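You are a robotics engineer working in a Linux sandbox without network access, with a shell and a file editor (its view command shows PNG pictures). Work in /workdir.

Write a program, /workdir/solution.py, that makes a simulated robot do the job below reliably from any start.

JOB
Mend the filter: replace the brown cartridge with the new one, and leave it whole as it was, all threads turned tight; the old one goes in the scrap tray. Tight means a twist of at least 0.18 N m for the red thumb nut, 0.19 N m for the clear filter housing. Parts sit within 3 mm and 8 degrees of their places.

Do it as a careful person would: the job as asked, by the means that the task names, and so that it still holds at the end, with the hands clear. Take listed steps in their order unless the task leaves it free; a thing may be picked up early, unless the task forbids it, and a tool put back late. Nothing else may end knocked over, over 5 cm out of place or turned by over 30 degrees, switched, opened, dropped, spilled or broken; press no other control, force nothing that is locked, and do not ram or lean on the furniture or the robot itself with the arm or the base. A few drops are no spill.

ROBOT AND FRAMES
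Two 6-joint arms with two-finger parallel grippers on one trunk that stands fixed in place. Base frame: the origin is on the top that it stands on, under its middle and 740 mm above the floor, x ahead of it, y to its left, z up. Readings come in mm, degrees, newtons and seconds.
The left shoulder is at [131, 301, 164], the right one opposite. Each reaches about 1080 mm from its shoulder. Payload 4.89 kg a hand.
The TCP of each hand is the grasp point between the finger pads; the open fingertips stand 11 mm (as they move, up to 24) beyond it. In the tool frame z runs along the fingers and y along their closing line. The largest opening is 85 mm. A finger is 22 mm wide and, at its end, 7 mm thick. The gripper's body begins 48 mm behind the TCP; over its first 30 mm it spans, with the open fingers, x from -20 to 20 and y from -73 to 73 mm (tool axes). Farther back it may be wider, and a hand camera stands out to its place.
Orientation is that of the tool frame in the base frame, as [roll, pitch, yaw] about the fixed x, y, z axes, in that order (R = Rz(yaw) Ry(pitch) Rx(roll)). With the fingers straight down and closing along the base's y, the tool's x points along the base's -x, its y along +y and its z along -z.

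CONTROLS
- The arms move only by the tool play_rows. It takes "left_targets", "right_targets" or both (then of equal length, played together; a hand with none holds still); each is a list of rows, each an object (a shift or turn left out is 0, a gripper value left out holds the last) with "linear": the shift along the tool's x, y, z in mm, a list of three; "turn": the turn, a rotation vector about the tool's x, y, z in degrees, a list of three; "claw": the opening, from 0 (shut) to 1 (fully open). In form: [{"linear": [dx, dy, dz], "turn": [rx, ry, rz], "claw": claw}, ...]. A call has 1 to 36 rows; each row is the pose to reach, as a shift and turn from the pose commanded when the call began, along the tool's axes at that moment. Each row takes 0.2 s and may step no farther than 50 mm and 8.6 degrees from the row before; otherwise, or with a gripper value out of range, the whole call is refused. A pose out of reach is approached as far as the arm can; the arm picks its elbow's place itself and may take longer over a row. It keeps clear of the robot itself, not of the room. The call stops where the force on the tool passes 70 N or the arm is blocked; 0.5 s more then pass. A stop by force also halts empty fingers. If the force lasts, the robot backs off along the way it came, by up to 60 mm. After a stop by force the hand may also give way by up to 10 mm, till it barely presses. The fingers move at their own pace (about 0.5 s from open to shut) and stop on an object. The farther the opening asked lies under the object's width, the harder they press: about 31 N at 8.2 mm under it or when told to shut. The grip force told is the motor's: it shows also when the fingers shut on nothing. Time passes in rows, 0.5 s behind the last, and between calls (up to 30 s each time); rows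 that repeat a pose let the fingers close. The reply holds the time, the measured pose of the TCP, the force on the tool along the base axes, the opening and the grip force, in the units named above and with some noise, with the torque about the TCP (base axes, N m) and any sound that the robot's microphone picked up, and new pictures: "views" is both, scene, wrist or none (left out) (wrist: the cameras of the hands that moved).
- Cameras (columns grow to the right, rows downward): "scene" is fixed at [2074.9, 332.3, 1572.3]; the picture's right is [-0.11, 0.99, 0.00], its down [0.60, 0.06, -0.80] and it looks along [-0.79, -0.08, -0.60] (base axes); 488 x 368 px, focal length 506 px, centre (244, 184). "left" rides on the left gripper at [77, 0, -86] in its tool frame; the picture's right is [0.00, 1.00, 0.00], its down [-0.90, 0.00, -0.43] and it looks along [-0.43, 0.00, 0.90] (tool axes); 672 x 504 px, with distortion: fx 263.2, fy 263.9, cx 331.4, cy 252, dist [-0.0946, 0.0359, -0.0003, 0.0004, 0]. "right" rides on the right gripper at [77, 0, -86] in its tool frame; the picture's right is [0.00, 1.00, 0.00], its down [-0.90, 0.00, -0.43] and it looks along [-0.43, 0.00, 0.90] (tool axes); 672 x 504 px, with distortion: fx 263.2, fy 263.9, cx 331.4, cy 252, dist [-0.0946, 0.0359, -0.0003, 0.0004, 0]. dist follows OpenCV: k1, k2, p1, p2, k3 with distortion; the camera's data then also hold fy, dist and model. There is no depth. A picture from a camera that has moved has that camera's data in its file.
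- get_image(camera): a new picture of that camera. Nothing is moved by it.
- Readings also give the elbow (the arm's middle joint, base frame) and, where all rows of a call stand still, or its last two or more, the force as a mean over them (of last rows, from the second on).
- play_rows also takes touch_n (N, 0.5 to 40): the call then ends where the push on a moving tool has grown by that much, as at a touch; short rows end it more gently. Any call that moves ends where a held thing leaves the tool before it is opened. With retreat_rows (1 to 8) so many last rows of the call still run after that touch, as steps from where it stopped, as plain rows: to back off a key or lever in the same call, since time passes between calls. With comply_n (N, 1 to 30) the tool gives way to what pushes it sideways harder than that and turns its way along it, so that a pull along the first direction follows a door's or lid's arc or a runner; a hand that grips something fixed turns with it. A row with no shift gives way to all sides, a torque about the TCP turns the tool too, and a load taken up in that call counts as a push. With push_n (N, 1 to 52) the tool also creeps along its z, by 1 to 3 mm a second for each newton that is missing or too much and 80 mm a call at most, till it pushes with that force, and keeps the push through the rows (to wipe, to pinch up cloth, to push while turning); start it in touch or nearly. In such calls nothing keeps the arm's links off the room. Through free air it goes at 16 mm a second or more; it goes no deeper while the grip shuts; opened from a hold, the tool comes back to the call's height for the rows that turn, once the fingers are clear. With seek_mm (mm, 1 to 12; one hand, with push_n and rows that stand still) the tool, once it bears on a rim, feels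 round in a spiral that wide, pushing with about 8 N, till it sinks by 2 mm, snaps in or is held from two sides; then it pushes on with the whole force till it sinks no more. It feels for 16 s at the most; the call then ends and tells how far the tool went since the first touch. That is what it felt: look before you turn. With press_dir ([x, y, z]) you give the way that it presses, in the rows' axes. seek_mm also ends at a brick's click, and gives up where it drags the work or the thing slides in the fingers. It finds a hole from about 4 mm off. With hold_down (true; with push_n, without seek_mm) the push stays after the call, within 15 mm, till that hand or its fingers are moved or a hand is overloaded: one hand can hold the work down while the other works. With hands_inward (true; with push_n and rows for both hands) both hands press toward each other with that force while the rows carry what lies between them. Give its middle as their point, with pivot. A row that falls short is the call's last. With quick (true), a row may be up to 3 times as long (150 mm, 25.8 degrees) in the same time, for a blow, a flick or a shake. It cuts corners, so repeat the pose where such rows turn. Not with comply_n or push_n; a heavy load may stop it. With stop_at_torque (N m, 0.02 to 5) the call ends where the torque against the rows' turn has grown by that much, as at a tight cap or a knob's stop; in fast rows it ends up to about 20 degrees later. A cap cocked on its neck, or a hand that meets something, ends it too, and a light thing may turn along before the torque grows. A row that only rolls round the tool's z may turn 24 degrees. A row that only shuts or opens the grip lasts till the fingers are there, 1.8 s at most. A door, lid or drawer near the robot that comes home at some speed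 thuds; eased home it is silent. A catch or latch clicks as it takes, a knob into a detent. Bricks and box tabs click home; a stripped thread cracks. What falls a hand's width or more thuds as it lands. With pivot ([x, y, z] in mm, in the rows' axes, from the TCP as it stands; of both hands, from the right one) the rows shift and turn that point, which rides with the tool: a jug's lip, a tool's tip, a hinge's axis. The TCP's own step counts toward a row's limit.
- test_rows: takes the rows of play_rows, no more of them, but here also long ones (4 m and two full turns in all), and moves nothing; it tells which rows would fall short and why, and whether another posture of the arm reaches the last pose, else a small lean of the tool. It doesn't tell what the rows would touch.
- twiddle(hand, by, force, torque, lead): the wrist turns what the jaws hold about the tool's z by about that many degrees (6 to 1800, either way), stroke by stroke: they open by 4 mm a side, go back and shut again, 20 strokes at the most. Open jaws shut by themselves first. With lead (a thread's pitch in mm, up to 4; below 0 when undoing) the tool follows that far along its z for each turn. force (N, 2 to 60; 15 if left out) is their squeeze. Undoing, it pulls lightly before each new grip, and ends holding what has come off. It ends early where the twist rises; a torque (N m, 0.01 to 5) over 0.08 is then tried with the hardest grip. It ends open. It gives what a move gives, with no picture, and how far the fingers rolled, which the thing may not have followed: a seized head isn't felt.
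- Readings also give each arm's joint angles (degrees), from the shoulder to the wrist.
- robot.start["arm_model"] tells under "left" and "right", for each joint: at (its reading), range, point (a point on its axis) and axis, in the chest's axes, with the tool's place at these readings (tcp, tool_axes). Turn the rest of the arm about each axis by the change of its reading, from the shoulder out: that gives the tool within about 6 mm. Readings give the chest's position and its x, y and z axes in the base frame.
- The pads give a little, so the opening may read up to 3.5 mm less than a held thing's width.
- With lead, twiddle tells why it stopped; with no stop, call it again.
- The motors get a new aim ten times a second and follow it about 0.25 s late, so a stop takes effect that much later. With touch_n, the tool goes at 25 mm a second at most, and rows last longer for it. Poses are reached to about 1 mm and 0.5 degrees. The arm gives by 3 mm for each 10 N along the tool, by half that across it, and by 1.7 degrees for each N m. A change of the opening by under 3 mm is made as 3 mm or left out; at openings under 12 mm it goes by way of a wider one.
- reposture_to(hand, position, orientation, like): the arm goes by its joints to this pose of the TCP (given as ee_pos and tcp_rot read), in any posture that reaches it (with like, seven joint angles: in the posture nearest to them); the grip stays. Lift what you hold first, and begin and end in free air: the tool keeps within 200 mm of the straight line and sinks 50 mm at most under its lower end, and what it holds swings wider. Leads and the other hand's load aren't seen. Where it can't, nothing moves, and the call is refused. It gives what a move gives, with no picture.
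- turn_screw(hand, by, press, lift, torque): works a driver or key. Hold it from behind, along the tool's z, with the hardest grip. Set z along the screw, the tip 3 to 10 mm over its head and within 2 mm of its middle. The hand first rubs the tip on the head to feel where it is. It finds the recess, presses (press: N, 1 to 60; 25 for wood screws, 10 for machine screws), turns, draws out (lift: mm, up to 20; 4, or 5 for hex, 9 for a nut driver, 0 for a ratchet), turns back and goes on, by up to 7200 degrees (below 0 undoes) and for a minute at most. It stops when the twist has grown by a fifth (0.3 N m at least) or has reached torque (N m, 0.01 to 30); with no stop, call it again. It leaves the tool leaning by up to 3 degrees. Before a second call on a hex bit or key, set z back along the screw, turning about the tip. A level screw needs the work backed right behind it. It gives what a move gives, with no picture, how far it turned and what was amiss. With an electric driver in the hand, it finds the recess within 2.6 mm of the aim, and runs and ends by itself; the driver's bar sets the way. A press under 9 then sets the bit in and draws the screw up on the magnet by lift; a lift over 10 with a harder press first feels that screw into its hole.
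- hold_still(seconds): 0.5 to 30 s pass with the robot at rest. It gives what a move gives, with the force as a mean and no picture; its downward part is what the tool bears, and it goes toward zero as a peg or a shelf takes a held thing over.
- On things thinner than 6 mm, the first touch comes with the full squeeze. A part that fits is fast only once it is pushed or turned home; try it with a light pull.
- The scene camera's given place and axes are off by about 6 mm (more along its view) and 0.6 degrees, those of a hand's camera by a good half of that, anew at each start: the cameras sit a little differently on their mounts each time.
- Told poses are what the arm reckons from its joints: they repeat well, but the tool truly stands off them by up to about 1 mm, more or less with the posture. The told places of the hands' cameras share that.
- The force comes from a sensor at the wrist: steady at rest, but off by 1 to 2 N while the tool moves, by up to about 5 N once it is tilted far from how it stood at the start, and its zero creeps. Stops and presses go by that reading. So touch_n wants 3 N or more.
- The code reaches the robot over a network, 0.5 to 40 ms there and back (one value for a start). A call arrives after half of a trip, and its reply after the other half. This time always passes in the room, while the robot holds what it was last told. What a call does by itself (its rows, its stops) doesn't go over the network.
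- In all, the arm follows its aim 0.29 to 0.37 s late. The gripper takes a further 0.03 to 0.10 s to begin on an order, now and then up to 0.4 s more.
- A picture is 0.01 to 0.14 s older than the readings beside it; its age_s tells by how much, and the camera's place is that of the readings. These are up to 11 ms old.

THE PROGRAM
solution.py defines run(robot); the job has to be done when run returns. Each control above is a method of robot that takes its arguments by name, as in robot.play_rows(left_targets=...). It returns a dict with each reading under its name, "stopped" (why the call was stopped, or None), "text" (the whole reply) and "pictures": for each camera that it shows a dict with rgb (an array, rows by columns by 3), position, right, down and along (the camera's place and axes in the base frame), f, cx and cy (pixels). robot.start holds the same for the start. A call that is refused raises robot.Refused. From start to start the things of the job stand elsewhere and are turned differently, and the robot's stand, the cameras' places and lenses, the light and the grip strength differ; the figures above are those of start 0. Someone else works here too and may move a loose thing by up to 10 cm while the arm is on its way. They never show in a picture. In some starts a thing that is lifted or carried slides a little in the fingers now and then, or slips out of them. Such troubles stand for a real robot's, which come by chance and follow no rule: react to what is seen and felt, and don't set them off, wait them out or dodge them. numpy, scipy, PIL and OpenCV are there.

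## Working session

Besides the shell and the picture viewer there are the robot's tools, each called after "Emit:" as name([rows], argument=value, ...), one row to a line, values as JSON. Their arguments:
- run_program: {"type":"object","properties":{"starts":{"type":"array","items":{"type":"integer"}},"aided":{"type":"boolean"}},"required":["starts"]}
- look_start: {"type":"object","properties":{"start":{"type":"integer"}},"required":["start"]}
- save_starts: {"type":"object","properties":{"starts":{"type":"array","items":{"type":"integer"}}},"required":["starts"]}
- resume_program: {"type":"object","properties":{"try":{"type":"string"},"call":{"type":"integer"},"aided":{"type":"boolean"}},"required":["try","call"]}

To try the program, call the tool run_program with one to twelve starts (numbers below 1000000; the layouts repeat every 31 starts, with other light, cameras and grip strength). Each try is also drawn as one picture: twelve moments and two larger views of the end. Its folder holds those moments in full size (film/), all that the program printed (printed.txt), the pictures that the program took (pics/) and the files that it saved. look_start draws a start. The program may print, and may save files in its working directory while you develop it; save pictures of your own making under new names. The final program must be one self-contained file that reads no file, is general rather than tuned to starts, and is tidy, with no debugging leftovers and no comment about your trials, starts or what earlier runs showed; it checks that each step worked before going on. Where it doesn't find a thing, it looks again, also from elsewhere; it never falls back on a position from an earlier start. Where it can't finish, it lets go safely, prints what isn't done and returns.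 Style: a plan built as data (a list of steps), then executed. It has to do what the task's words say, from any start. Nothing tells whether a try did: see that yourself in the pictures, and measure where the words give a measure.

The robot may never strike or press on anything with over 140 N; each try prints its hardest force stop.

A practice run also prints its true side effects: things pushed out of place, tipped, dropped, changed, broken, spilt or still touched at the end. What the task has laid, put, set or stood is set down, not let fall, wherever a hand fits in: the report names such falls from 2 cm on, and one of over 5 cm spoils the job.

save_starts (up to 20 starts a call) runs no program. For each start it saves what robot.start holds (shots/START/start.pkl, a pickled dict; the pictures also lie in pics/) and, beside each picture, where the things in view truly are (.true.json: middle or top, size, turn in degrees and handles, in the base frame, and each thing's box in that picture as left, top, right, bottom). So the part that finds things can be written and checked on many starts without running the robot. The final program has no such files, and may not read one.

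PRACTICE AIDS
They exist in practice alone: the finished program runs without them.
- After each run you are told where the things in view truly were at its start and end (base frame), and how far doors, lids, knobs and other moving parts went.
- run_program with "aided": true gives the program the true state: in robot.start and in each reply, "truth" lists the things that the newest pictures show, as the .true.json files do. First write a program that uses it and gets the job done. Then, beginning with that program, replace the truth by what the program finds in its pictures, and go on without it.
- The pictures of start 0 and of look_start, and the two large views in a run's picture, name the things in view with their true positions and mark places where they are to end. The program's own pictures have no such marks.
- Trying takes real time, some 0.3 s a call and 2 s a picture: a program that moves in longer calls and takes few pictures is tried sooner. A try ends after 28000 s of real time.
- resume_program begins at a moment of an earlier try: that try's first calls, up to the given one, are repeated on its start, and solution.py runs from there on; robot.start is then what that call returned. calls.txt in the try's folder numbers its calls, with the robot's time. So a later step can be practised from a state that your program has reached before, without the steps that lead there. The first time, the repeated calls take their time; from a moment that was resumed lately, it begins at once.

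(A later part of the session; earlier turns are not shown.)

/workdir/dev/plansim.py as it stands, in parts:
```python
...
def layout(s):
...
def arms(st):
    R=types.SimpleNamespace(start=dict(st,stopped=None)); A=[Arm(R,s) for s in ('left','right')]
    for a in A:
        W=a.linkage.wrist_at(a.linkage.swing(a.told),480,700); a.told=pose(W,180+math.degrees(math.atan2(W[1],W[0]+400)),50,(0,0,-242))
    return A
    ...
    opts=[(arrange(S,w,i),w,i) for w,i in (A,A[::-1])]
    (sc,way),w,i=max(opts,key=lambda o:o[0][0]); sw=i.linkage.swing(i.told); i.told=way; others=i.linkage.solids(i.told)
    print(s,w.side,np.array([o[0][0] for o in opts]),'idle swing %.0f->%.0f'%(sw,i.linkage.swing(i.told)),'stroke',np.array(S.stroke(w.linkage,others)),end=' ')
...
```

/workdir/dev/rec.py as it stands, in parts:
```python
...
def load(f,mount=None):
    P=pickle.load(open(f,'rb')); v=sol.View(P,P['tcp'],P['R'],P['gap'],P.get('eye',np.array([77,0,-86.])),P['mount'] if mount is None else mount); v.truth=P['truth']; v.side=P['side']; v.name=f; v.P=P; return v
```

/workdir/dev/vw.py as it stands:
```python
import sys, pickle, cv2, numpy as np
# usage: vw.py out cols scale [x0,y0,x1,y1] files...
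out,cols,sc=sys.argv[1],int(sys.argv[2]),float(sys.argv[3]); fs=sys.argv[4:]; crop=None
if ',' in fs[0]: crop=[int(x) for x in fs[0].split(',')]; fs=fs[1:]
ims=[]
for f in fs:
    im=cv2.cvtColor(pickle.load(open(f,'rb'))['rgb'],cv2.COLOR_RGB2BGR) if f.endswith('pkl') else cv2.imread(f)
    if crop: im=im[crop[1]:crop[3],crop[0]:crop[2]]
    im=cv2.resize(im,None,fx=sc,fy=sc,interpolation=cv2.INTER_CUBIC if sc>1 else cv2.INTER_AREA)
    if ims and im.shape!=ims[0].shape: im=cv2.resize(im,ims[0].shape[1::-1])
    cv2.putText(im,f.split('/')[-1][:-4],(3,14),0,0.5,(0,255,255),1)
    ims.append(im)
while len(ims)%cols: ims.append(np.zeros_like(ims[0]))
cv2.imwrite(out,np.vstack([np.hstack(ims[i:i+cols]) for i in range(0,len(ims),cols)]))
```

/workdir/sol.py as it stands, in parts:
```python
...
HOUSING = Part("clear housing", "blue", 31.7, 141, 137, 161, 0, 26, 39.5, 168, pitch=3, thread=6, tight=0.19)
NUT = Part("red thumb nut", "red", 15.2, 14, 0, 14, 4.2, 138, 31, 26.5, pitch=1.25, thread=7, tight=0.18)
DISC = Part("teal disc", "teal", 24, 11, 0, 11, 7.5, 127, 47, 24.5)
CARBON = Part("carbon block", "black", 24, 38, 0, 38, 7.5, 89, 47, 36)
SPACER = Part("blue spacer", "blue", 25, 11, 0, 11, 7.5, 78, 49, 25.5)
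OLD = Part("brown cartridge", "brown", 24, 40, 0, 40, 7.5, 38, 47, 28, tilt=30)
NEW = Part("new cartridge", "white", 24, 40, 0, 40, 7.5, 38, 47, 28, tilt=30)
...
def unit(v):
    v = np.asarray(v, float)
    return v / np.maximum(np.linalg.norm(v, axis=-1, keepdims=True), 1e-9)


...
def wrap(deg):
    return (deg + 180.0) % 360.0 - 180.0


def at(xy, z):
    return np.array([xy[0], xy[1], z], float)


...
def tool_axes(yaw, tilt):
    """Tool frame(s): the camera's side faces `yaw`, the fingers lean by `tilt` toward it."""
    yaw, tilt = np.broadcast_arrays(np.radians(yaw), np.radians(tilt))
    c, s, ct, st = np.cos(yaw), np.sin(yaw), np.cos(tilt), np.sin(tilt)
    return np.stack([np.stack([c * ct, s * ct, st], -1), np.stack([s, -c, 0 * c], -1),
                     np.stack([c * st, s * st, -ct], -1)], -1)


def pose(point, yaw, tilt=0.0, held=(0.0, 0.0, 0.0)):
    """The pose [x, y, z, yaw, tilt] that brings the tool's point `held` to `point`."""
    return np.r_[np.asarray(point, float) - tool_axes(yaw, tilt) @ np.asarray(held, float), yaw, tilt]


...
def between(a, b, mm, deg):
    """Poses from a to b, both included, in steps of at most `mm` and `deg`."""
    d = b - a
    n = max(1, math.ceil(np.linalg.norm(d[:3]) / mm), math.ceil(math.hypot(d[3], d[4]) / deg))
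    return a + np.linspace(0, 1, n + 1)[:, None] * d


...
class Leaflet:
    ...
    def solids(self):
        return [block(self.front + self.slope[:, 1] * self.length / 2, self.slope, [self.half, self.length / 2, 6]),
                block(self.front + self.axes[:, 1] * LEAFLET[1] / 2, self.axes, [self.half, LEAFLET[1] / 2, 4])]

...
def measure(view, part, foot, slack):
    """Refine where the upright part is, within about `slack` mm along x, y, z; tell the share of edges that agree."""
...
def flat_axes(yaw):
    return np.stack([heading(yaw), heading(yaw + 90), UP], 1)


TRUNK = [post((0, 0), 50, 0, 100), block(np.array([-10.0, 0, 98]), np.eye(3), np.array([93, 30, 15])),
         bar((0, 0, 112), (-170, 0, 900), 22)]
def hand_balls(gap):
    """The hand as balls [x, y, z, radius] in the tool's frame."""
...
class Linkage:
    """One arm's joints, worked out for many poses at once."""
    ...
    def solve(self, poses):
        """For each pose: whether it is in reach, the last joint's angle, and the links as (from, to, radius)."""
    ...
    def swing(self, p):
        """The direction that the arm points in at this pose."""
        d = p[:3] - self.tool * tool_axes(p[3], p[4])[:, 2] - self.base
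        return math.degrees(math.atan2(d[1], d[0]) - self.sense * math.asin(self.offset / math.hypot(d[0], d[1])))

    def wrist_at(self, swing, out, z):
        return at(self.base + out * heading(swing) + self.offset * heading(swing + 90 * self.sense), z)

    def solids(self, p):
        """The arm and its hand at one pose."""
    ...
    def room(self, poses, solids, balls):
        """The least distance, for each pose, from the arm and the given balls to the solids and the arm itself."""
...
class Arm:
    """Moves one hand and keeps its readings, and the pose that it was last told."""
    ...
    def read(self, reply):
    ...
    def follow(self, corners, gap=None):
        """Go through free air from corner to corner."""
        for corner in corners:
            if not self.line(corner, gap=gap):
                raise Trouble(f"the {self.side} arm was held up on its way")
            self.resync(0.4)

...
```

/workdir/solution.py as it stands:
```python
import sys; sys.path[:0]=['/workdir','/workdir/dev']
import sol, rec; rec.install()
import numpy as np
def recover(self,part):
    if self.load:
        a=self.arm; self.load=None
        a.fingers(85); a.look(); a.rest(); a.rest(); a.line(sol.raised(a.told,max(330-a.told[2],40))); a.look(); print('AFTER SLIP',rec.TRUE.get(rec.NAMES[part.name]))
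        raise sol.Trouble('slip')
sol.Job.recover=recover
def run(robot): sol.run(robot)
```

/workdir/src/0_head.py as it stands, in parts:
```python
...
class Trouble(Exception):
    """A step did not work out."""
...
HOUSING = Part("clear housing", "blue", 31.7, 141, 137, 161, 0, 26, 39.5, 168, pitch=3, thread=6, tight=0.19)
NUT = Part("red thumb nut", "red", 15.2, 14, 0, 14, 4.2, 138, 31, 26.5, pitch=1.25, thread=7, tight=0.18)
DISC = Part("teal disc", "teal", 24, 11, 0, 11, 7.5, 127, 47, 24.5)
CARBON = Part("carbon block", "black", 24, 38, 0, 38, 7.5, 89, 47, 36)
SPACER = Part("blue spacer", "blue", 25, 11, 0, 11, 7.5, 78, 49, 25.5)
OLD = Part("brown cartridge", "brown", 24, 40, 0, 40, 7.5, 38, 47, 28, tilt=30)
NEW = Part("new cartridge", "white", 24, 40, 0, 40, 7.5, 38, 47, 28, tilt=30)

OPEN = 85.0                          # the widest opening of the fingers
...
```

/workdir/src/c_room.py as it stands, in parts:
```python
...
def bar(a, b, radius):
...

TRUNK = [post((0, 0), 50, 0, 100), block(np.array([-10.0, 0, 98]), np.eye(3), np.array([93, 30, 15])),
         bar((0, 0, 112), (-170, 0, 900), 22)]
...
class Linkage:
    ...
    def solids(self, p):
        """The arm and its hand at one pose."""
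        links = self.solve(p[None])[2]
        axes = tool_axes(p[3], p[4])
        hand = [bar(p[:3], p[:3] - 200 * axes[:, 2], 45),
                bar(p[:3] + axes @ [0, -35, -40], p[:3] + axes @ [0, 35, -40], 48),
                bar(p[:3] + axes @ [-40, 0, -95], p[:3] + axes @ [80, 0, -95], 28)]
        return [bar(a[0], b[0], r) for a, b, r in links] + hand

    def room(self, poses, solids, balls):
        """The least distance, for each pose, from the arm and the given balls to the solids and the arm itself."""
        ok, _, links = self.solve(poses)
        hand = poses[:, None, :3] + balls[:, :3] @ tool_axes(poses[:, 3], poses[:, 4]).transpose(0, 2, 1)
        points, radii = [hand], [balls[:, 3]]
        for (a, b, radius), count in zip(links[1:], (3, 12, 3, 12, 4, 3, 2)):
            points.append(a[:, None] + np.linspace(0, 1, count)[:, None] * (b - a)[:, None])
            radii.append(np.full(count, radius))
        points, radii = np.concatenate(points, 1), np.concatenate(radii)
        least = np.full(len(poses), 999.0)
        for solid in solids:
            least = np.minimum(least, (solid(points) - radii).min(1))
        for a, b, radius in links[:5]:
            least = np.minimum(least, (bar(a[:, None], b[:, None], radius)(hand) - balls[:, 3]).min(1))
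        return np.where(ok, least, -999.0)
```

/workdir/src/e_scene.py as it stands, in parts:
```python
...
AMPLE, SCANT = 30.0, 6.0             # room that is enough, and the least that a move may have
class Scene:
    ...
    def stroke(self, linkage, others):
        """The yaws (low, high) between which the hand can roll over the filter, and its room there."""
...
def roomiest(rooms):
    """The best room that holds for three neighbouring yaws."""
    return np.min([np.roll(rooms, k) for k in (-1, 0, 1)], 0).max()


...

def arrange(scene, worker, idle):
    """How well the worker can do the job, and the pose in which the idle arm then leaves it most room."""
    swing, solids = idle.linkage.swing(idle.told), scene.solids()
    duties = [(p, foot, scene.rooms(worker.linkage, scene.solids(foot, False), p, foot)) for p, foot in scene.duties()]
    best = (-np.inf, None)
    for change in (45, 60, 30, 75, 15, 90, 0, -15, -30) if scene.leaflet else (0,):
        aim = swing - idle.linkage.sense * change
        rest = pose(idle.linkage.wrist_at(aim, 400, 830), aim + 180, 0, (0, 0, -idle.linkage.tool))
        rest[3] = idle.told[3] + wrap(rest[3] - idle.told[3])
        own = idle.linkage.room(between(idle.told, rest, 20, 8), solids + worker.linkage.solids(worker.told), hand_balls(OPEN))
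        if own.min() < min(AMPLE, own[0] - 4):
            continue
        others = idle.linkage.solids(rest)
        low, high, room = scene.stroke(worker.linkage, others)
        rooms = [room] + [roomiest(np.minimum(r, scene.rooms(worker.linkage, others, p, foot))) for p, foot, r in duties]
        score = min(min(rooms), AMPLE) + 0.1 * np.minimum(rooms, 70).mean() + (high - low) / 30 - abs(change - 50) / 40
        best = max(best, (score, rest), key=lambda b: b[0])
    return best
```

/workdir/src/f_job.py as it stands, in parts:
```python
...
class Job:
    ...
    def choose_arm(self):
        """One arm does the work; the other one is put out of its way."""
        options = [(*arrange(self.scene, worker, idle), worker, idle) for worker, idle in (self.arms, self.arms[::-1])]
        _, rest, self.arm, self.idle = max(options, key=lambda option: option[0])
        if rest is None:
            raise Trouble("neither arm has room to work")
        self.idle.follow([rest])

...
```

View /workdir/runs/018_start0/film.png

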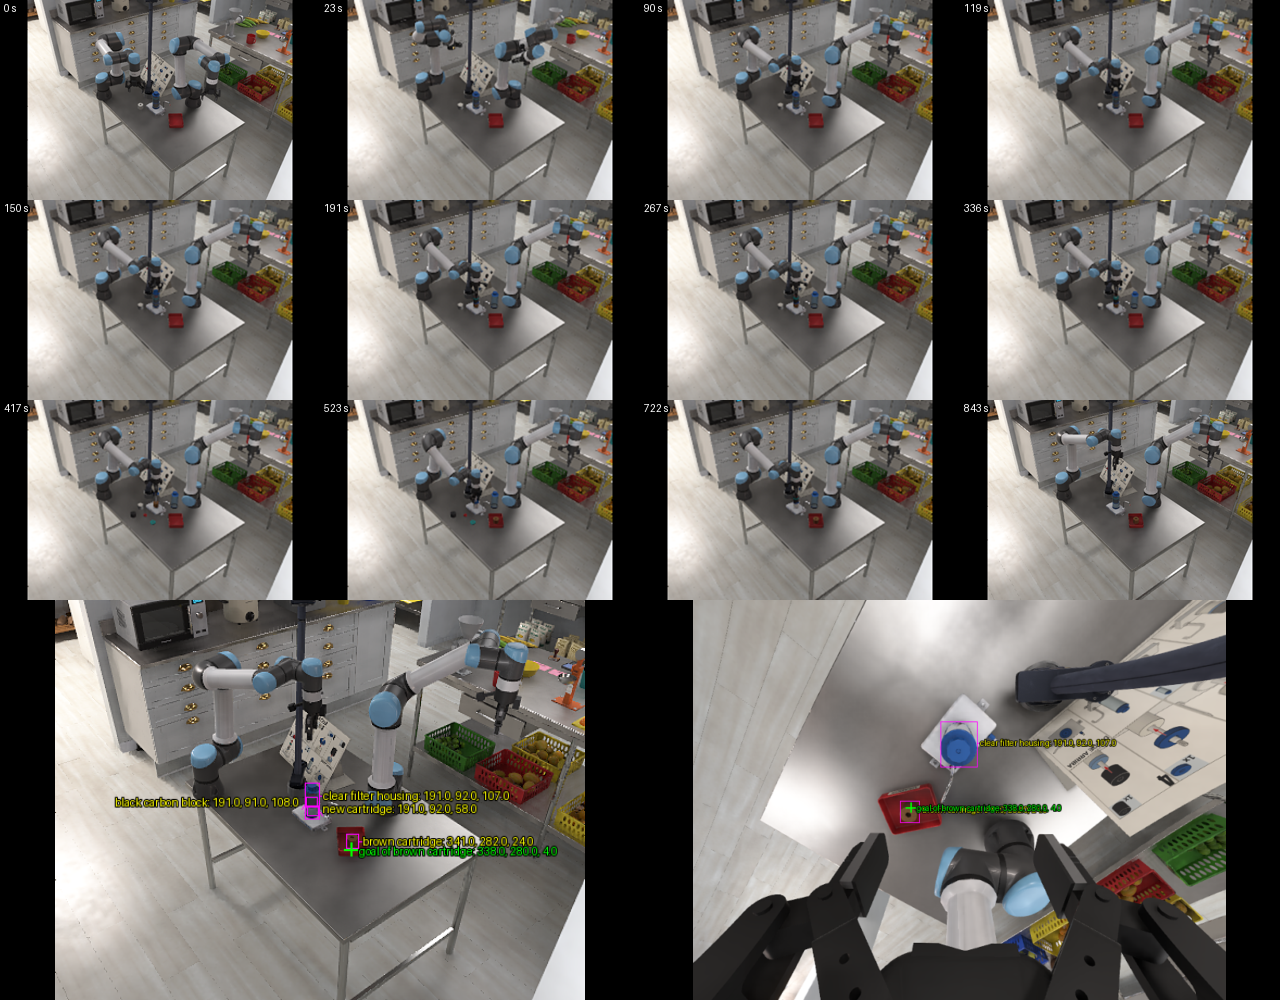

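```bash
cd /workdir && grep -n -A22 "spot.*disc" runs/018_start13/printed.txt | cut -c1-190 | head -34; python3 dev/vw.py dev/z.png 4 1.6 230,230,430,400 runs/018_start0/v0{25,27,29,31,33,35,37}.pkl runs/018_start0/v020.pkl; grep "measure v" runs/018_start0/printed.txt | cut -c1-40 | tr '\n' ' '
```

```text
151:    spot (distance,distance,distance,distance) disc -> [ 110.6 -138.6    0. ] 
152-        . t366 [ 110.6 -138.6  194.5  290.     0. ] at [ 110.5 -138.9  194.6] f [-1.  -0.3 -0.2] tz -0.01 gap 47.5 sq 40 
153-        . t367 [ 110.6 -138.6  124.5  290.     0. ] at [ 110.2 -138.5  124.2] f [-0.5 -0.6 -0.4] tz 0.01 gap 47.5 sq 40 
154-    measure v27 disc [ 110.3 -138.4   99.7] (3,3,2) -> ([ 109.4 -136.3   97. ],0.72)  TRUE ([110.0, -138.0, 105.0], 0, 45.0)
155-  held disc [-2.2  0.1  2.7] foot [ 109.4 -136.3   97. ] TRUE (array([ 110. , -138. ,   99.5]), 0)
156-        . t369 [ 111.5 -140.6   73.2  290.     0. ] at [ 111.3 -141.5   73.7] f [-0.1 -0.8  0. ] tz 0.00 gap 47.5 sq 39 
157-        . t372 [ 111.5 -140.6   23.2  290.     0. ] at [ 111.8 -140.9   34.9] f [-0.7 -1.5  5.4] tz -0.01 gap 0.0 sq 30 touch=4 STOP stopped in row 12 (right hand): the force on the tool
158-        . t374 [ 110.6 -138.6  124.5  290.     0. ] at [ 110.7 -139.1  123.2] f [-0.8 -0.5 -0.2] tz -0.01 gap 65.6 sq 0 
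159-    candidates (v28) disc [ 110.6 -138.6    0. ] 140 0.00 1.00 -> (([ 110.6 -141.6    0. ],0.81))  TRUE ([111.0, -141.0, 6.0], 0, 38.0)
160-    measure v28 disc [ 110.6 -141.6    0. ] (5,5,0) -> ([ 111.1 -140.8    0. ],0.63)  TRUE ([111.0, -141.0, 6.0], 0, 38.0)
161-        . t376 [ 111.1 -140.8   47.5  290.     0. ] at [ 111.3 -140.4   46.3] f [-0.6 -0.7  0.3] tz 0.03 gap 65.6 sq 0 
162-        . t378 [ 111.1 -140.8   24.5  290.     0. ] at [ 111.  -140.7   23.8] f [-0.1 -0.6 -0.6] tz 0.02 gap 65.6 sq 0 touch=6 
163-        . t380 [ 111.1 -140.8   24.5  290.     0. ] at [ 110.9 -140.9   23.8] f [-0.6 -1.2  0.2] tz 0.00 gap 46.7 sq 40 
164-        . t384 [ 111.1 -140.8  124.5  290.     0. ] at [ 110.4 -140.4  124.3] f [-0.3 -0.8 -0.8] tz -0.01 gap 46.7 sq 39 touch=15 
165:    spot (distance,distance,distance,distance) disc -> [ 110.6 -138.6    0. ] 
166-        . t386 [ 110.6 -138.6  124.5  290.     0. ] at [ 109.8 -138.6  123.9] f [ 0.  -0.4  0. ] tz 0.00 gap 46.7 sq 40 
167-    measure v29 disc [ 109.9 -138.6   99.4] (3,3,2) -> ([ 109.3 -137.1   97.9],0.66)  TRUE ([110.0, -139.0, 106.0], 0, 38.0)
168-  held disc [-1.6 -0.   1.5] foot [ 109.3 -137.1   97.9] TRUE (array([ 110. , -139. ,  100.5]), 0)
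169-        . t388 [ 111.2 -140.1   72.   290.     0. ] at [ 110.9 -140.1   71.6] f [-0.7 -0.5  0.1] tz 0.01 gap 46.7 sq 40 
170-        . t391 [ 111.2 -140.1   22.   290.     0. ] at [ 111.2 -140.    23.7] f [-0.5 -0.4  0.2] tz 0.00 gap 46.7 sq 40 touch=4 STOP stopped in row 12 (right hand): the force on the tool
171-        . t392 [ 111.2 -140.    23.7  289.9    0.1] at [ 111.3 -140.    23.6] f [-0.6 -0.6  0.2] tz 0.00 gap 65.6 sq 0 
172-        . t394 [ 110.6 -138.6  124.5  289.9    0. ] at [ 111.5 -139.2  124.1] f [-0.7 -0.7 -0.3] tz -0.01 gap 65.6 sq 0 
173-Done: set the disc aside
174-        . t397 [190.6  21.4 206.  280.    0. ] at [191.2  20.8 206. ] f [-0.5 -1.  -0.1] tz -0.01 gap 65.6 sq 0 
175-        . t398 [190.6  21.4 175.  280.    0. ] at [191.3  21.2 175.1] f [-0.7 -0.1  0. ] tz 0.01 gap 65.6 sq 0 
176-        . t401 [190.6  21.4 125.  280.    0. ] at [190.6  20.8 125.1] f [-0.5 -0.7  0.3] tz -0.01 gap 65.6 sq 0 touch=6 
177-        . t403 [190.6  21.4 125.  280.    0. ] at [190.5  20.8 125.4] f [-0.3 -0.8  0.4] tz 0.00 gap 47.5 sq 40 
178-        . t407 [190.6  21.4 206.  280.    0. ] at [191.1  20.6 206.1] f [-0.6 -0.5 -1.4] tz 0.00 gap 47.5 sq 39 touch=15 
179-    spot (distance,distance,distance,distance) block -> [350.6  81.4   0. ] 
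180-        . t411 [350.6  81.4 206.  260.    0. ] at [350.8  80.6 205.8] f [-1.  -0.2 -0.2] tz -0.01 gap 47.5 sq 40 
181-        . t412 [350.6  81.4 136.  260.    0. ] at [350.9  80.8 136.4] f [ 0.1  0.  -0.3] tz 0.01 gap 47.5 sq 39 
182-    measure v31 block [351.   80.7 100.4] (3,3,2) -> ([351.1  82.9  98. ],0.61)  TRUE ([351.0, 81.0, 119.0], 0, 25.0)
183-  held block [-2.2  0.3  2.4] foot [351.1  82.9  98. ] TRUE (array([351.,  81., 100.]), 0)
184-        . t414 [350.5  79.2  84.4 260.    0. ] at [350.2  79.9  84.2] f [-0.6 -0.6  0. ] tz 0.02 gap 47.5 sq 40 
    measure v20 housing [130.8 251.7 100     measure v25 nut [291.2  11.9  99.3]      measure v27 disc [371.   92.  100.4]     measure v29 block [310.6 -88.3  99.8     measure v31 spacer [ 110.2 -128.5        measure v33 brown [340.7 281.8 100.      measure v34 new [192.4 -46.5   0. ]      measure v35 new [191.3  91.8 169.3]      measure v36 spacer [ 110.9 -130.4        measure v37 spacer [190.9  92.3 169.     measure v38 block [310.9 -89.4   0.      measure v39 block [190.8  91.5 169.2     measure v40 disc [371.9  89.6   0. ]     measure v41 disc [190.7  91.7 170. ]     measure v42 nut [291.9  11.6   0. ]      measure v43 nut [191.   91.9 169.6]      measure v44 housing [129.8 251.5   0     measure v45 housing [190.5  91.9 170 
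```

View /workdir/dev/z.png

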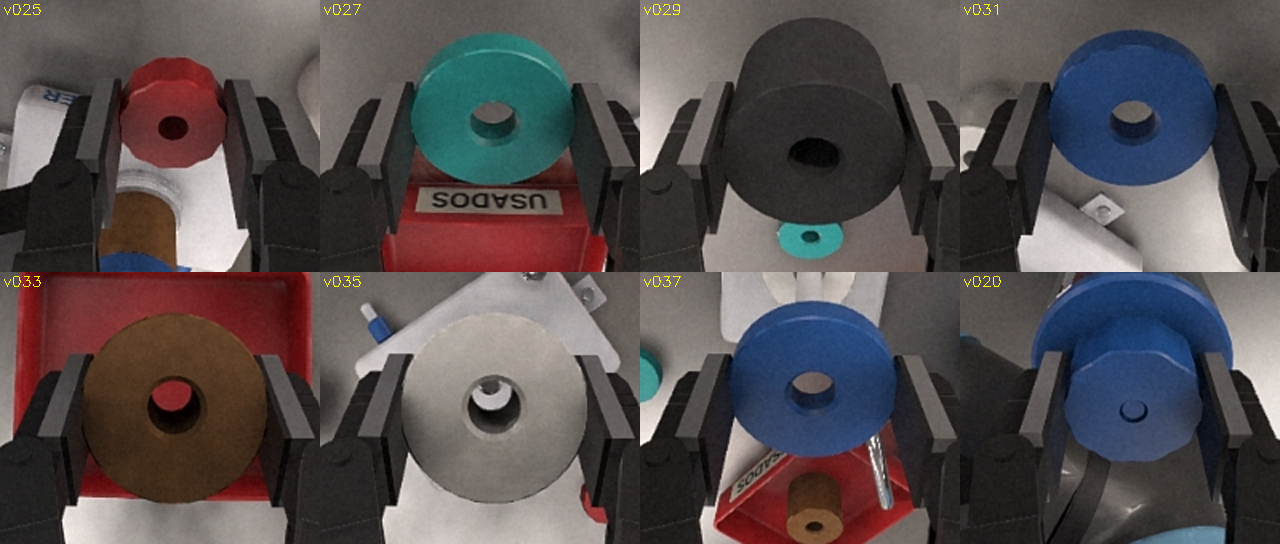

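```bash
cd /workdir && cat > /tmp/t.py <<'E'
import sys,glob,pickle,dataclasses; sys.path[:0]=['/workdir','/workdir/dev']
from sol import *; import rec
P={p.name:p for p in (HOUSING,NUT,DISC,CARBON,SPACER,OLD,NEW)}
res={}
for f in sorted(glob.glob('runs/018_*/v*.pkl')):
    d=pickle.load(open(f,'rb'))
    if not d['load']: continue
    p=P[d['load']]; v=rec.load(f); t=[t for t in v.truth if t['name']==rec.NAMES[p.name]][0]
    nom=v.tcp+v.tool@p.held; tr=np.array(t['centre'])-[0,0,p.height/2]; off=(tr-nom)@flat_axes(d['told'][3])
    if np.abs(off).max()>1.6 or t['tilt']>1: print(f[9:],p.name,'true off',off,'tilt',t['tilt'])
    row=[]
    for dr in (0,-.3,-.6,-.9):
        q=dataclasses.replace(p,radius=p.radius+dr); m,ag=measure(v,q,nom,(3,3,2)); row.append((m-nom)@flat_axes(d['told'][3]))
    m,ag=measure(v,p,nom,(3,3,0.01)); row.append((m-nom)@flat_axes(d['told'][3])); row.append(off)
    res.setdefault(p.name,[]).append(row)
np.set_printoptions(precision=2)
for k,r in res.items():
    r=np.array(r); print(k,len(r),'x',np.median(r[:,:,0],0),'sd',(r[:,:,0]-r[:,-1:,0]).std(0),'\n      z',np.median(r[:,:,2],0),'sd',r[:,:,2].std(0))
E
python3 /tmp/t.py
```

```text
start1/v031.pkl blue spacer true off [0.9 0.2 3.3] tilt 0
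start3/v033.pkl brown cartridge true off [ 1.8  0.5 -0.1] tilt 0
clear housing 10 x [-0.53 -0.    0.42  1.19 -0.24 -0.11] sd [0.84 0.77 1.06 1.   0.74 0.  ] 
      z [0.06 0.48 1.54 2.82 0.   0.25] sd [1.46 1.13 1.84 1.59 0.   0.42]
red thumb nut 10 x [-0.89  0.12  1.26  2.43 -0.41  0.15] sd [0.6  0.56 0.57 0.56 0.39 0.  ] 
      z [-0.85  0.43  1.91  3.43 -0.    0.2 ] sd [0.37 0.32 0.33 0.31 0.   0.27]
teal disc 11 x [-1.74 -0.86 -0.07  0.73 -0.61  0.  ] sd [0.4  0.38 0.38 0.37 0.9  0.  ] 
      z [-2.55 -1.39 -0.26  0.81 -0.   -0.2 ] sd [0.49 0.45 0.4  0.39 0.   0.53]
carbon block 9 x [-1.61 -0.91 -0.19  0.43 -0.55 -0.17] sd [0.59 0.58 0.58 0.56 0.53 0.  ] 
      z [-2.42 -1.58 -0.75  0.02 -0.   -0.1 ] sd [0.3  0.27 0.25 0.22 0.   0.24]
blue spacer 14 x [-2.08 -1.23 -0.42  0.39 -0.61  0.06] sd [0.33 0.32 0.32 0.32 1.03 0.  ] 
      z [-2.47 -1.38 -0.28  0.76 -0.    0.05] sd [0.85 0.87 0.87 0.9  0.   0.97]
brown cartridge 6 x [0.22 0.42 0.63 0.87 0.59 0.66] sd [0.6  0.58 0.57 0.55 0.52 0.  ] 
      z [-2.32 -0.96  0.29  1.62 -0.   -0.09] sd [0.57 0.53 0.48 0.56 0.   0.23]
new cartridge 6 x [-0.48 -0.23 -0.02  0.22  0.33 -0.03] sd [0.5  0.53 0.54 0.57 0.61 0.  ] 
      z [-2.55 -1.2   0.02  1.24 -0.   -0.37] sd [0.89 0.85 0.75 0.82 0.   0.35]
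```

```bash
cd /workdir && grep -h "arrange" runs/018_start11/printed.txt; grep -A3 "Done: look round" runs/018_start11/printed.txt | tail -1|cut -c1-100; grep -B1 "Done: choose" runs/018_start11/printed.txt | head -1; tail -3 runs/018_start11/calls.txt | cut -c1-300; grep -rl "test_rows" runs/*/solution.py | head -3; cat > /tmp/t.py <<'E'
import sys; sys.path[:0]=['/workdir','/workdir/dev']
from plansim import *
import re
st,S=layout(11); L,R=arms(st)
line=[l for l in open('runs/018_start11/printed.txt') if 'arrange' in l][1]
rest=np.array([float(x) for x in re.search(r'\[(.*?)\]',line).group(1).split()]); print(rest, L.linkage.swing(rest))
P=np.array([[230,260,z,320,0.] for z in (338,334,300,268,200,168)])
for name,so in [('trunk%d'%i,[t]) for i,t in enumerate(TRUNK)]+[('idle%d'%i,[t]) for i,t in enumerate(L.linkage.solids(rest))][:4]: print(name,R.linkage.room(P,so,hand_balls(40)).round())
E
python3 /tmp/t.py; ls runs/018_start11/film
```

```text
    arrange -> (19.01,[ 439.1 -605.6  588.1  135.4    0. ]) [4s]
    arrange -> (27.68,[258.7 792.2 587.9 260.5   0. ]) [4s]
        . t45 [258.7 792.2 587.9 260.5   0. ] at [258.3 792.1 588.3] f [0. 0. 0.] tz 0.00 gap 85.1 s
        . t45 [258.7 792.2 587.9 260.5   0. ] at [258.3 792.1 588.3] f [0. 0. 0.] tz 0.00 gap 85.1 sq 0 
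75 155.7 s play_rows
76 159.1 s play_rows
77 160.0 s play_rows
runs/013_start3/solution.py
[258.7 792.2 587.9 260.5   0. ] 80.46153940900042
trunk0 [84. 84. 84. 84. 84. 84.]
trunk1 [84. 84. 84. 84. 84. 84.]
trunk2 [84. 84. 84. 84. 84. 84.]
idle0 [84. 84. 84. 84. 84. 84.]
idle1 [84. 84. 84. 77. 50. 41.]
idle2 [34. 35. 35. 36. 37. 38.]
idle3 [20. 20. 24. 36. 77. 84.]
00_0s.png
01_12s.png
02_25s.png
03_50s.png
04_64s.png
05_88s.png
06_93s.png
07_104s.png
08_116s.png
09_132s.png
10_147s.png
11_160s.png
```

```bash
cd /workdir && grep -n "test_rows" -B2 -A4 runs/013_start3/solution.py | cut -c1-220 | head -30; grep -i -h "short\|reach" runs/013_start3/printed.txt | cut -c1-500 | head -8; grep -c test_rows runs/013_start3/calls.txt; grep -h -i "would\|fall short\|falls short\|fell short" runs/*/printed.txt | cut -c1-400 | sort | uniq | head -8
```

```text
18-    h.go([300,100,400],down(200,25)); h.go([170,0,330],down(180,25)); h.show(); h.pic('m5')
19-    for x in (100,60,30,0,-30):
20:        rep=robot.test_rows(left_targets=h.rows([x,0,330],down(180,0),step=400,ang=90)); print(x,rep['text'][:400]); 
21-    print(rep.keys())
100 every row is in reach
60 every row is in reach
30 left hand would fall short: row 1 (row 1: the arm would meet the robot's body; short by 4.0 mm and 1.0 degrees; no clear posture reaches the last pose from here; it does with the tool turned by [-15.0, 0.0, 0.0] degrees about the base axes)
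0 left hand would fall short: row 1 (row 1: the arm would meet the robot's body; short by 28.0 mm and 4.0 degrees; no clear posture reaches the last pose from here; it does with the tool turned by [-30.0, 0.0, 0.0] degrees about the base axes)
-30 left hand would fall short: row 1 (row 1: the arm would meet the robot's body; short by 51.0 mm and 6.0 degrees; no clear posture reaches the last pose from here; it does with the tool turned by [-15.0, 0.0, 0.0] degrees about the base axes)
dict_keys(['stopped', 'text', 'left hand would fall short', 'truth', 'pictures'])
5
-30 left hand would fall short: row 1 (row 1: the arm would meet the robot's body; short by 51.0 mm and 6.0 degrees; no clear posture reaches the last pose from here; it does with the tool turned by [-15.0, 0.0, 0.0] degrees about the base axes)
0 left hand would fall short: row 1 (row 1: the arm would meet the robot's body; short by 28.0 mm and 4.0 degrees; no clear posture reaches the last pose from here; it does with the tool turned by [-30.0, 0.0, 0.0] degrees about the base axes)
30 left hand would fall short: row 1 (row 1: the arm would meet the robot's body; short by 4.0 mm and 1.0 degrees; no clear posture reaches the last pose from here; it does with the tool turned by [-15.0, 0.0, 0.0] degrees about the base axes)
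dict_keys(['stopped', 'text', 'left hand would fall short', 'truth', 'pictures'])
```

```bash
cd /workdir && cp solution.py dev/stub.py && cat > solution.py <<'E'
import sys; sys.path[:0]=['/workdir','/workdir/dev']
from sol import *
import pickle
def run(robot):
    A=[Arm(robot,s) for s in ('left','right')]; rng=np.random.default_rng(int(abs(A[0].tcp[0])*10)); out=[]
    def rest(a,sw):
        p=pose(a.linkage.wrist_at(sw,400,830),sw+180,0,(0,0,-a.linkage.tool)); p[3]=a.told[3]+wrap(p[3]-a.told[3]); return p
    for a in A: a.follow([rest(a,a.linkage.swing(a.told))])
    for w,i in (A,A[::-1]):
        for sw in (40,80):
            i.follow([rest(i,-i.linkage.sense*sw)]); w.follow([rest(w,0)],66)
            so=TRUNK+i.linkage.solids(i.told); n=0; B=hand_balls(66)
            while n<150:
                g=np.array([rng.uniform(-60,330),rng.uniform(-330,330),rng.uniform(20,340),rng.uniform(0,360),rng.choice([0,0,30])])
                r=w.linkage.room(g[None],so,B)[0]
                if not -8<r<45: continue
                d=rng.normal(size=3); d[0]=abs(d[0])+.3; h=g+np.r_[unit(d)*70,0,0]
                rr=w.linkage.room(between(h,g,10,8),so,B)
                if rr[0]<48 or rr.min()<r-1 or h[2]<20: continue
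                m=np.array([330,h[1]*.5,380,h[3],h[4]])
                way=None
                for t in (0,-360,360):
                    W=np.array([m,h,g])+[0,0,0,t,0]; P=np.concatenate([between(a,b,20,8) for a,b in zip([w.told,*W[:1]],W[:2])])
                    if abs(W[0,3]-w.told[3])<260 and w.linkage.room(P,so,B).min()>46: way=W
                if way is None: continue
                P=np.r_[between(w.told,way[0],400,60)[1:],way[1:]]
                T=Rotation.from_matrix(w.told_axes.T@tool_axes(P[:,3],P[:,4])).as_rotvec(degrees=True)
                rows=[{'linear':((p[:3]-w.told[:3])@w.told_axes).tolist(),'turn':t.tolist()} for p,t in zip(P,T)]
                try: text=robot.test_rows(**{w.side+'_targets':rows})['text']
                except robot.Refused as e: text='REFUSED '+str(e)
                out.append((w.side,i.told.copy(),w.told.copy(),P,text)); n+=1
            i.follow([rest(i,0)])
    pickle.dump(out,open('oracle.pkl','wb')); print(len(out))
E
```

```text
(no output)
```

Emit:
run_program(starts=[3,13], aided=true)

```text
start 3: the program ran to its end; ended at 105 s after 614 calls; force stops 0; side effects: none; picture: runs/019_start3/film.png
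truly, at the start (base frame, mm): new cartridge middle [323.0, -72.0, 20.0], turned 74.0 degrees; black carbon block middle [226.0, -14.0, 108.0], turned 45.0 degrees; teal pressure disc middle [226.0, -14.0, 132.0], turned 45.0 degrees; clear filter housing middle [226.0, -14.0, 107.0], turned 45.0 degrees; brown cartridge middle [226.0, -14.0, 58.0], turned 45.0 degrees; filter scrap top [490.0, 179.0, 4.0], turned 68.0 degrees; scrap tray middle [490.0, 179.0, 18.0], turned 68.0 degrees
truly, at the end (base frame, mm): new cartridge middle [323.0, -72.0, 20.0], turned 74.0 degrees; blue spacer ring middle [226.0, -14.0, 83.0], turned 45.0 degrees; black carbon block middle [226.0, -14.0, 108.0], turned 45.0 degrees; teal pressure disc middle [226.0, -14.0, 132.0], turned 45.0 degrees; clear filter housing middle [226.0, -14.0, 107.0], turned 45.0 degrees; brown cartridge middle [226.0, -14.0, 58.0], turned 45.0 degrees; filter scrap top [490.0, 179.0, 4.0], turned 68.0 degrees
600

start 13: the program ran to its end; ended at 107 s after 614 calls; force stops 0; side effects: none; picture: runs/019_start13/film.png
truly, at the start (base frame, mm): new cartridge middle [322.0, -12.0, 20.0], turned 29.0 degrees; blue spacer ring middle [191.0, 21.0, 83.0], turned 45.0 degrees; black carbon block middle [191.0, 21.0, 108.0], turned 45.0 degrees; teal pressure disc middle [191.0, 21.0, 132.0], turned 45.0 degrees; red thumb nut middle [191.0, 21.0, 145.0], turned 45.0 degrees; clear filter housing middle [191.0, 21.0, 107.0], turned 45.0 degrees; brown cartridge middle [191.0, 21.0, 58.0], turned 45.0 degrees; filter scrap top [398.0, 210.0, 4.0], turned 65.0 degrees; scrap tray middle [398.0, 210.0, 18.0], turned 65.0 degrees
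truly, at the end (base frame, mm): new cartridge middle [322.0, -12.0, 20.0], turned 29.0 degrees; blue spacer ring middle [191.0, 21.0, 83.0], turned 45.0 degrees; black carbon block middle [191.0, 21.0, 108.0], turned 45.0 degrees; teal pressure disc middle [191.0, 21.0, 132.0], turned 45.0 degrees; red thumb nut middle [191.0, 21.0, 145.0], turned 45.0 degrees; clear filter housing middle [191.0, 21.0, 107.0], turned 45.0 degrees; brown cartridge middle [191.0, 21.0, 58.0], turned 45.0 degrees; filter scrap top [398.0, 210.0, 4.0], turned 65.0 degrees
600
```

```bash
cd /workdir && cat > dev/oracle.py <<'E'
import sys,glob,re,collections; sys.path[:0]=['/workdir','/workdir/dev']
from plansim import *
st,S=layout(3); L={s:Linkage(st,s) for s in ('left','right')}
D=[d for f in glob.glob('runs/019*/oracle.pkl') for d in pickle.load(open(f,'rb'))]
print(collections.Counter(re.sub(r'[-\d.]+','#',d[4].split(';')[0])[:110] for d in D).most_common(6))
B=hand_balls(66); res=collections.defaultdict(list)
for side,idle,w0,P,text in D:
    m=re.search(r'short: rows? (\d+)',text); 
    if 'REFUSED' in text or m and int(m.group(1))<len(P): continue
    so=TRUNK+L['left' if side=='right' else 'right'].solids(idle); names=['post','plate','pole']+['i_base','i_shoulder','i_upper','i_elbow','i_fore','i5','i6','i7','h','h','h'][:len(so)-3]
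    g=P[-1:]; own=L[side].room(g,[],B)[0]; r=[L[side].room(g,[s],B)[0] for s in so]; k=int(np.argmin(r)); name='self' if own<=r[k] else names[k]
    if name!='self':
        hand=g[0,:3]+B[:,:3]@tool_axes(g[0,3],g[0,4]).T; name+=' hand' if (so[k](hand)-B[:,3]).min()<r[k]+.01 else ' arm'
    res[name].append((min(r),bool(m)))
edges=[-8,0,5,10,15,20,25,30,35,45]; print(' '*16,edges)
for k,v in sorted(res.items()):
    v=np.array(v); print('%-16s'%k,' '.join('%d/%d'%(v[(v[:,0]>=a)&(v[:,0]<b),1].sum(),((v[:,0]>=a)&(v[:,0]<b)).sum()) for a,b in zip(edges,edges[1:])))
E
python3 dev/oracle.py
```

```text
[('every row is in reach', 971), ('left hand would fall short: row #, #, # (row #: joint # at its end (# is at the shoulder)', 56), ('right hand would fall short: row # (row #: the arm would meet the other arm', 55), ('left hand would fall short: row # (row #: the arm would meet the other arm', 50), ('right hand would fall short: row #, #, # (row #: joint # at its end (# is at the shoulder)', 45), ("left hand would fall short: row # (row #: the arm would meet the robot's body", 15)]
                 [-8, 0, 5, 10, 15, 20, 25, 30, 35, 45]
i_base hand      1/1 1/1 0/0 0/0 0/1 0/1 0/1 0/2 0/9
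i_elbow arm      1/1 2/2 0/0 3/3 2/5 3/4 3/4 1/5 0/11
i_shoulder arm   0/0 0/0 0/0 0/0 0/0 0/0 0/0 0/1 0/0
i_shoulder hand  6/6 12/12 8/9 1/5 6/19 2/11 1/21 0/18 0/38
i_upper arm      1/1 2/4 1/2 0/2 3/4 1/3 0/0 1/4 2/10
i_upper hand     6/7 6/6 10/13 7/10 5/12 6/17 0/10 2/17 0/39
plate hand       0/11 0/13 0/11 0/16 0/20 0/18 0/27 0/32 0/56
pole arm         0/6 0/5 0/11 0/20 0/17 0/22 0/18 0/22 0/58
pole hand        0/13 0/19 0/20 0/18 0/29 0/19 0/35 0/27 0/71
post hand        0/1 0/0 0/1 0/3 0/2 0/2 0/0 0/1 0/3
self             4/4 2/4 1/1 8/11 2/3 3/14 1/12 0/16 0/33
```

```bash
cd /workdir && cp dev/stub.py solution.py
python3 - <<'E'
def sub(f,a,b,n=1):
    s=open(f).read(); assert a in s,(f,a); open(f,'w').write(s.replace(a,b,n))
sub('src/0_head.py','"red", 15.2,','"red", 15.0,')
sub('src/0_head.py','"teal", 24,','"teal", 23.35,')
sub('src/0_head.py','"black", 24,','"black", 23.25,')
sub('src/0_head.py','"blue", 25,','"blue", 24.3,')
sub('src/0_head.py','"brown", 24,','"brown", 23.4,')
sub('src/0_head.py','"white", 24,','"white", 23.4,')
sub('src/c_room.py','''        return [bar(a[0], b[0], r) for a, b, r in links] + hand
''','''        return [bar(a, b, radius + SHY) for a, b, radius in [(a[0], b[0], r) for a, b, r in links] + hand]
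''')
sub('src/c_room.py','''        hand = [bar(p[:3], p[:3] - 200 * axes[:, 2], 45),
                bar(p[:3] + axes @ [0, -35, -40], p[:3] + axes @ [0, 35, -40], 48),
                bar(p[:3] + axes @ [-40, 0, -95], p[:3] + axes @ [80, 0, -95], 28)]
''','''        hand = [(p[:3] + axes @ a, p[:3] + axes @ b, radius) for a, b, radius in
                (([0, 0, 0], [0, 0, -200], 45), ([0, -35, -40], [0, 35, -40], 48), ([-40, 0, -95], [80, 0, -95], 28))]
''')
sub('src/c_room.py','bar(a[:, None], b[:, None], radius)(hand)','bar(a[:, None], b[:, None], radius + 0.8 * SHY)(hand)')
sub('src/c_room.py','TRUNK = [','SHY = 25.0                           # how far the robot keeps its links from each other\nTRUNK = [')
s=open('src/e_scene.py').read()
i=s.index('def arrange(')
s=s[:i]+'''def arrange(scene, worker, idle):
    """How well the worker can do the job, and the way on which the idle arm then gets out of its road."""
    linkage, solids = idle.linkage, scene.solids() + worker.linkage.solids(worker.told)
    duties = [(p, foot, scene.rooms(worker.linkage, scene.solids(foot, False), p, foot)) for p, foot in scene.duties()]
    swing, best = linkage.swing(idle.told), (-np.inf, None)

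    def folded(aim):
        yaw = idle.told[3] + wrap(swing + 180 - idle.told[3]) + aim - swing
        return pose(linkage.wrist_at(aim, 300, 850), yaw, 0, (0, 0, -linkage.tool))

    for outward in range(-30, 151, 30) if scene.leaflet else (-linkage.sense * swing,):
        way = [folded(aim) for aim in np.linspace(swing, -linkage.sense * outward, 5)]
        own = linkage.room(np.r_[between(idle.told, way[0], 20, 8), way], solids, hand_balls(OPEN))
        if own.min() < min(AMPLE / 2, own[0] - 4):
            continue
        others = linkage.solids(way[-1])
        low, high, room = scene.stroke(worker.linkage, others)
        rooms = [room] + [roomiest(np.minimum(r, scene.rooms(worker.linkage, others, p, foot))) for p, foot, r in duties]
        score = min(min(rooms), AMPLE) + 0.1 * np.minimum(rooms, 70).mean() + (high - low) / 30 - abs(outward - 70) / 50
        best = max(best, (score, way), key=lambda b: b[0])
    return best
'''
open('src/e_scene.py','w').write(s)
sub('src/f_job.py','''        _, rest, self.arm, self.idle = max(options, key=lambda option: option[0])
        if rest is None:
            raise Trouble("neither arm has room to work")
        self.idle.follow([rest])''','''        _, way, self.arm, self.idle = max(options, key=lambda option: option[0])
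        if way is None:
            raise Trouble("neither arm has room to work")
        self.idle.follow(way)''')
sub('dev/plansim.py','i.told=way;','i.told=way[-1];')
E
python3 dev/build.py; python3 -c "
import pickle;print(pickle.load(open('shots/3/start.pkl','rb'))['arm_model']['left']['range'])"; (python3 dev/plansim.py 5 12 20 10 8 11 > /tmp/a.txt 2>&1 & python3 dev/plansim.py 1 14 15 18 23 25 > /tmp/b.txt 2>&1; wait); cat /tmp/a.txt /tmp/b.txt
```

```text
[[-170.0, 170.0], [-95.0, 112.0], [0.0, 0.0], [2.0, 164.0], [-66.0, 273.0], [-170.0, 170.0], [-175.0, 175.0]]
5 left [13.  6.] idle swing -21->-120 stroke [  0. 180.  18.] [180. -20.][-120. -120.][ 140. -140.][160. 100.][  0. 260.] rooms [52.  6. 25. 64. 45. 40. 36. 49. 23.] 16s
12 left [11. -0.] idle swing -33->-90 stroke [  0. 180.  18.] [160. -60.][-120. -120.][180.  60.][-60. 260.][260.  20.] rooms [47.  6.  7. 31. 45. 38. 43. 44. 22.] 27s
20 right [14. 18.] idle swing -38->60 stroke [170. 350.  36.] [ 120. -120.][160.   0.][-160.  -60.][160. 100.][240. -60.] rooms [16. 52. 24. 49. 40. 64. 52. 50. 22.] 17s
10 left [-13. -18.] idle swing -23->-90 stroke [  0. 180.  36.] [160. -60.][-120. -120.][  0. 240.][240.  40.][-200. -100.] rooms [ 44.  54. -15.  47.  38.  42.  46.  36.  23.] 25s
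8 left [11.  7.] idle swing 19->-60 stroke [ 40. 220.  36.] [-160.   60.][120. 100.][ 120. -200.][  40. -260.][ 40. 140.] rooms [27. 52.  3. 64. 32. 35. 48. 27. 20.] 50s
11 right [15. 22.] idle swing 35->90 stroke [110. 290.  36.] [ 140. -100.][140.  20.][140. 120.][  20. -220.][ 140. -220.] rooms [47. 44. 46. 64. 37. 50. 42. 37. 18.] 20s
1 left [29. 24.] idle swing -40->-90 stroke [310. 490.  24.] [160. -60.][  40. -140.][-160. -140.][  0. 220.][120. 200.] rooms [42. 32. 28. 64. 36. 40. 45. 42. 23.] 21s
14 right [-4. 20.] idle swing 17->120 stroke [160. 340.  36.] [ 120. -120.][-80. 120.][ -60. -160.][180.   0.][  40. -220.] rooms [42. 49. 16. 64. 42. 50. 53. 46. 22.] 14s
15 left [15. -4.] idle swing 0->-60 stroke [ 40. 220.  36.] [-160.   60.][140. -60.][ 180. -160.][220. -80.][-260.    0.] rooms [19. 44. 30. 64. 39. 51. 22. 30. 21.] 31s
18 left [21. 16.] idle swing 0->-60 stroke [330. 510.  31.] [160. -60.][120.  60.][  60. -160.][ -60. -180.][-160.  140.] rooms [20. 19. 48. 64. 38. 34. 31. 43. 21.] 13s
23 left [30. 24.] idle swing -38->-90 stroke [  0. 180.  36.] [160. -60.][160.  60.][ 40. 220.][140. 160.][260.  20.] rooms [49. 54. 39. 47. 36. 31. 37. 45. 23.] 25s
25 right [15. 29.] idle swing 16->90 stroke [110. 290.  36.] [-180.  120.][100. 120.][220. -80.][-100. -240.][ 200. -180.] rooms [47. 44. 37. 39. 37. 40. 46. 41. 22.] 32s
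```

```bash
cd /workdir && cat > /tmp/t.py <<'E'
import sys,glob,re; sys.path[:0]=['/workdir','/workdir/dev']
from plansim import *
np.set_printoptions(precision=0,suppress=True,linewidth=200)
st,S=layout(3); L={s:Linkage(st,s) for s in ('left','right')}
def parts(l,g,so,gap):
    B=hand_balls(gap); hand=g[:3]+B[:,:3]@tool_axes(g[3],g[4]).T; h=so(hand)-B[:,3]
    return np.array([(so(a[0]+np.linspace(0,1,30)[:,None]*(b[0]-a[0]))-r).min() for a,b,r in l.solve(g[None])[2][1:]]+[h.min()]), B[h.argmin()]
for x in (60,34,28,21):
    g=np.array([x,0,330,180,0.]); print(x,[parts(L['left'],g,t,85) for t in TRUNK[1:]],L['left'].room(g[None],[],hand_balls(85)))
for d in [d for f in glob.glob('runs/019*/oracle.pkl') for d in pickle.load(open(f,'rb')) if "robot's body" in d[4]][:30:4]:
    print(d[0],d[3][-1],L[d[0]].room(d[3][-1:],[],hand_balls(66)),L[d[0]].room(d[3][-1:],TRUNK,hand_balls(66)),d[4][28:100])
st,S=layout(5)
for yaw in (0,90,140,180):
    g=pose(at(S.axis,78),yaw,0,SPACER.held); print(yaw,[parts(L['left'],g,t,67) for t in TRUNK[1:]])
E
python3 /tmp/t.py
```

```text
60 [(array([283., 302., 571., 434., 418., 413., 368., 208.]), array([ -5., -48.,   3.,   7.])), (array([293., 310., 376., 213.,  88.,  80.,  78.,   2.]), array([ 80.,   0., -93.,  22.]))] [64.]
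34 [(array([292., 310., 578., 430., 418., 413., 368., 208.]), array([ -5., -48.,   3.,   7.])), (array([302., 319., 386., 195.,  75.,  58.,  53., -23.]), array([ 80.,   0., -93.,  22.]))] [64.]
28 [(array([294., 312., 579., 430., 418., 413., 368., 208.]), array([ -5., -48.,   3.,   7.])), (array([304., 321., 388., 191.,  72.,  53.,  47., -29.]), array([ 80.,   0., -93.,  22.]))] [64.]
21 [(array([296., 314., 581., 429., 418., 413., 368., 208.]), array([ -5., -48.,   3.,   7.])), (array([307., 323., 390., 186.,  68.,  47.,  40., -36.]), array([ 80.,   0., -93.,  22.]))] [64.]
left [262. 326.  83. 183.   0.] [-6.] [-6.] row 3 (row 3: the arm would meet the robot's body; short by 5.0 mm and 0
left [192. 278. 142. 217.  30.] [-22.] [-22.] row 3 (row 3: the arm would meet the robot's body; short by 32.0 mm and 
right [  59. -216.  144.  194.   30.] [0.] [0.]  row 3 (row 3: the arm would meet the robot's body; short by 13.0 mm and
left [103. 248. 138. 172.  30.] [-10.] [-10.] row 3 (row 3: the arm would meet the robot's body; short by 17.0 mm and 
left [138. 234. 103.  82.   0.] [-4.] [-4.] row 4 (row 4: the arm would meet the robot's body; short by 9.0 mm and 0
right [ 128. -259.  191.  173.   30.] [-25.] [-25.]  row 3 (row 3: the arm would meet the robot's body; short by 28.0 mm and
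0 [(array([296., 312., 463., 200., 187., 187., 162.,  29.]), array([  0., -48., -32.,  18.])), (array([307., 219., 200., 132.,  11.,   6.,  81.,  49.]), array([  0., -52., -52.,  19.]))]
90 [(array([296., 312., 463., 200., 187., 187., 162.,  62.]), array([ 80.,   0., -93.,  22.])), (array([307., 219., 200., 132.,  11.,   6.,  81.,  34.]), array([ 80.,   0., -93.,  22.]))]
140 [(array([296., 312., 463., 200., 187., 187., 162.,  40.]), array([  0.,  48., -32.,  18.])), (array([307., 219., 200., 132.,  11.,   6.,  81.,  25.]), array([ 80.,   0., -93.,  22.]))]
180 [(array([296., 312., 463., 200., 187., 187., 162.,  29.]), array([  0.,  48., -32.,  18.])), (array([307., 219., 200., 132.,  11.,   6.,  81.,  49.]), array([  0.,  52., -52.,  19.]))]
```

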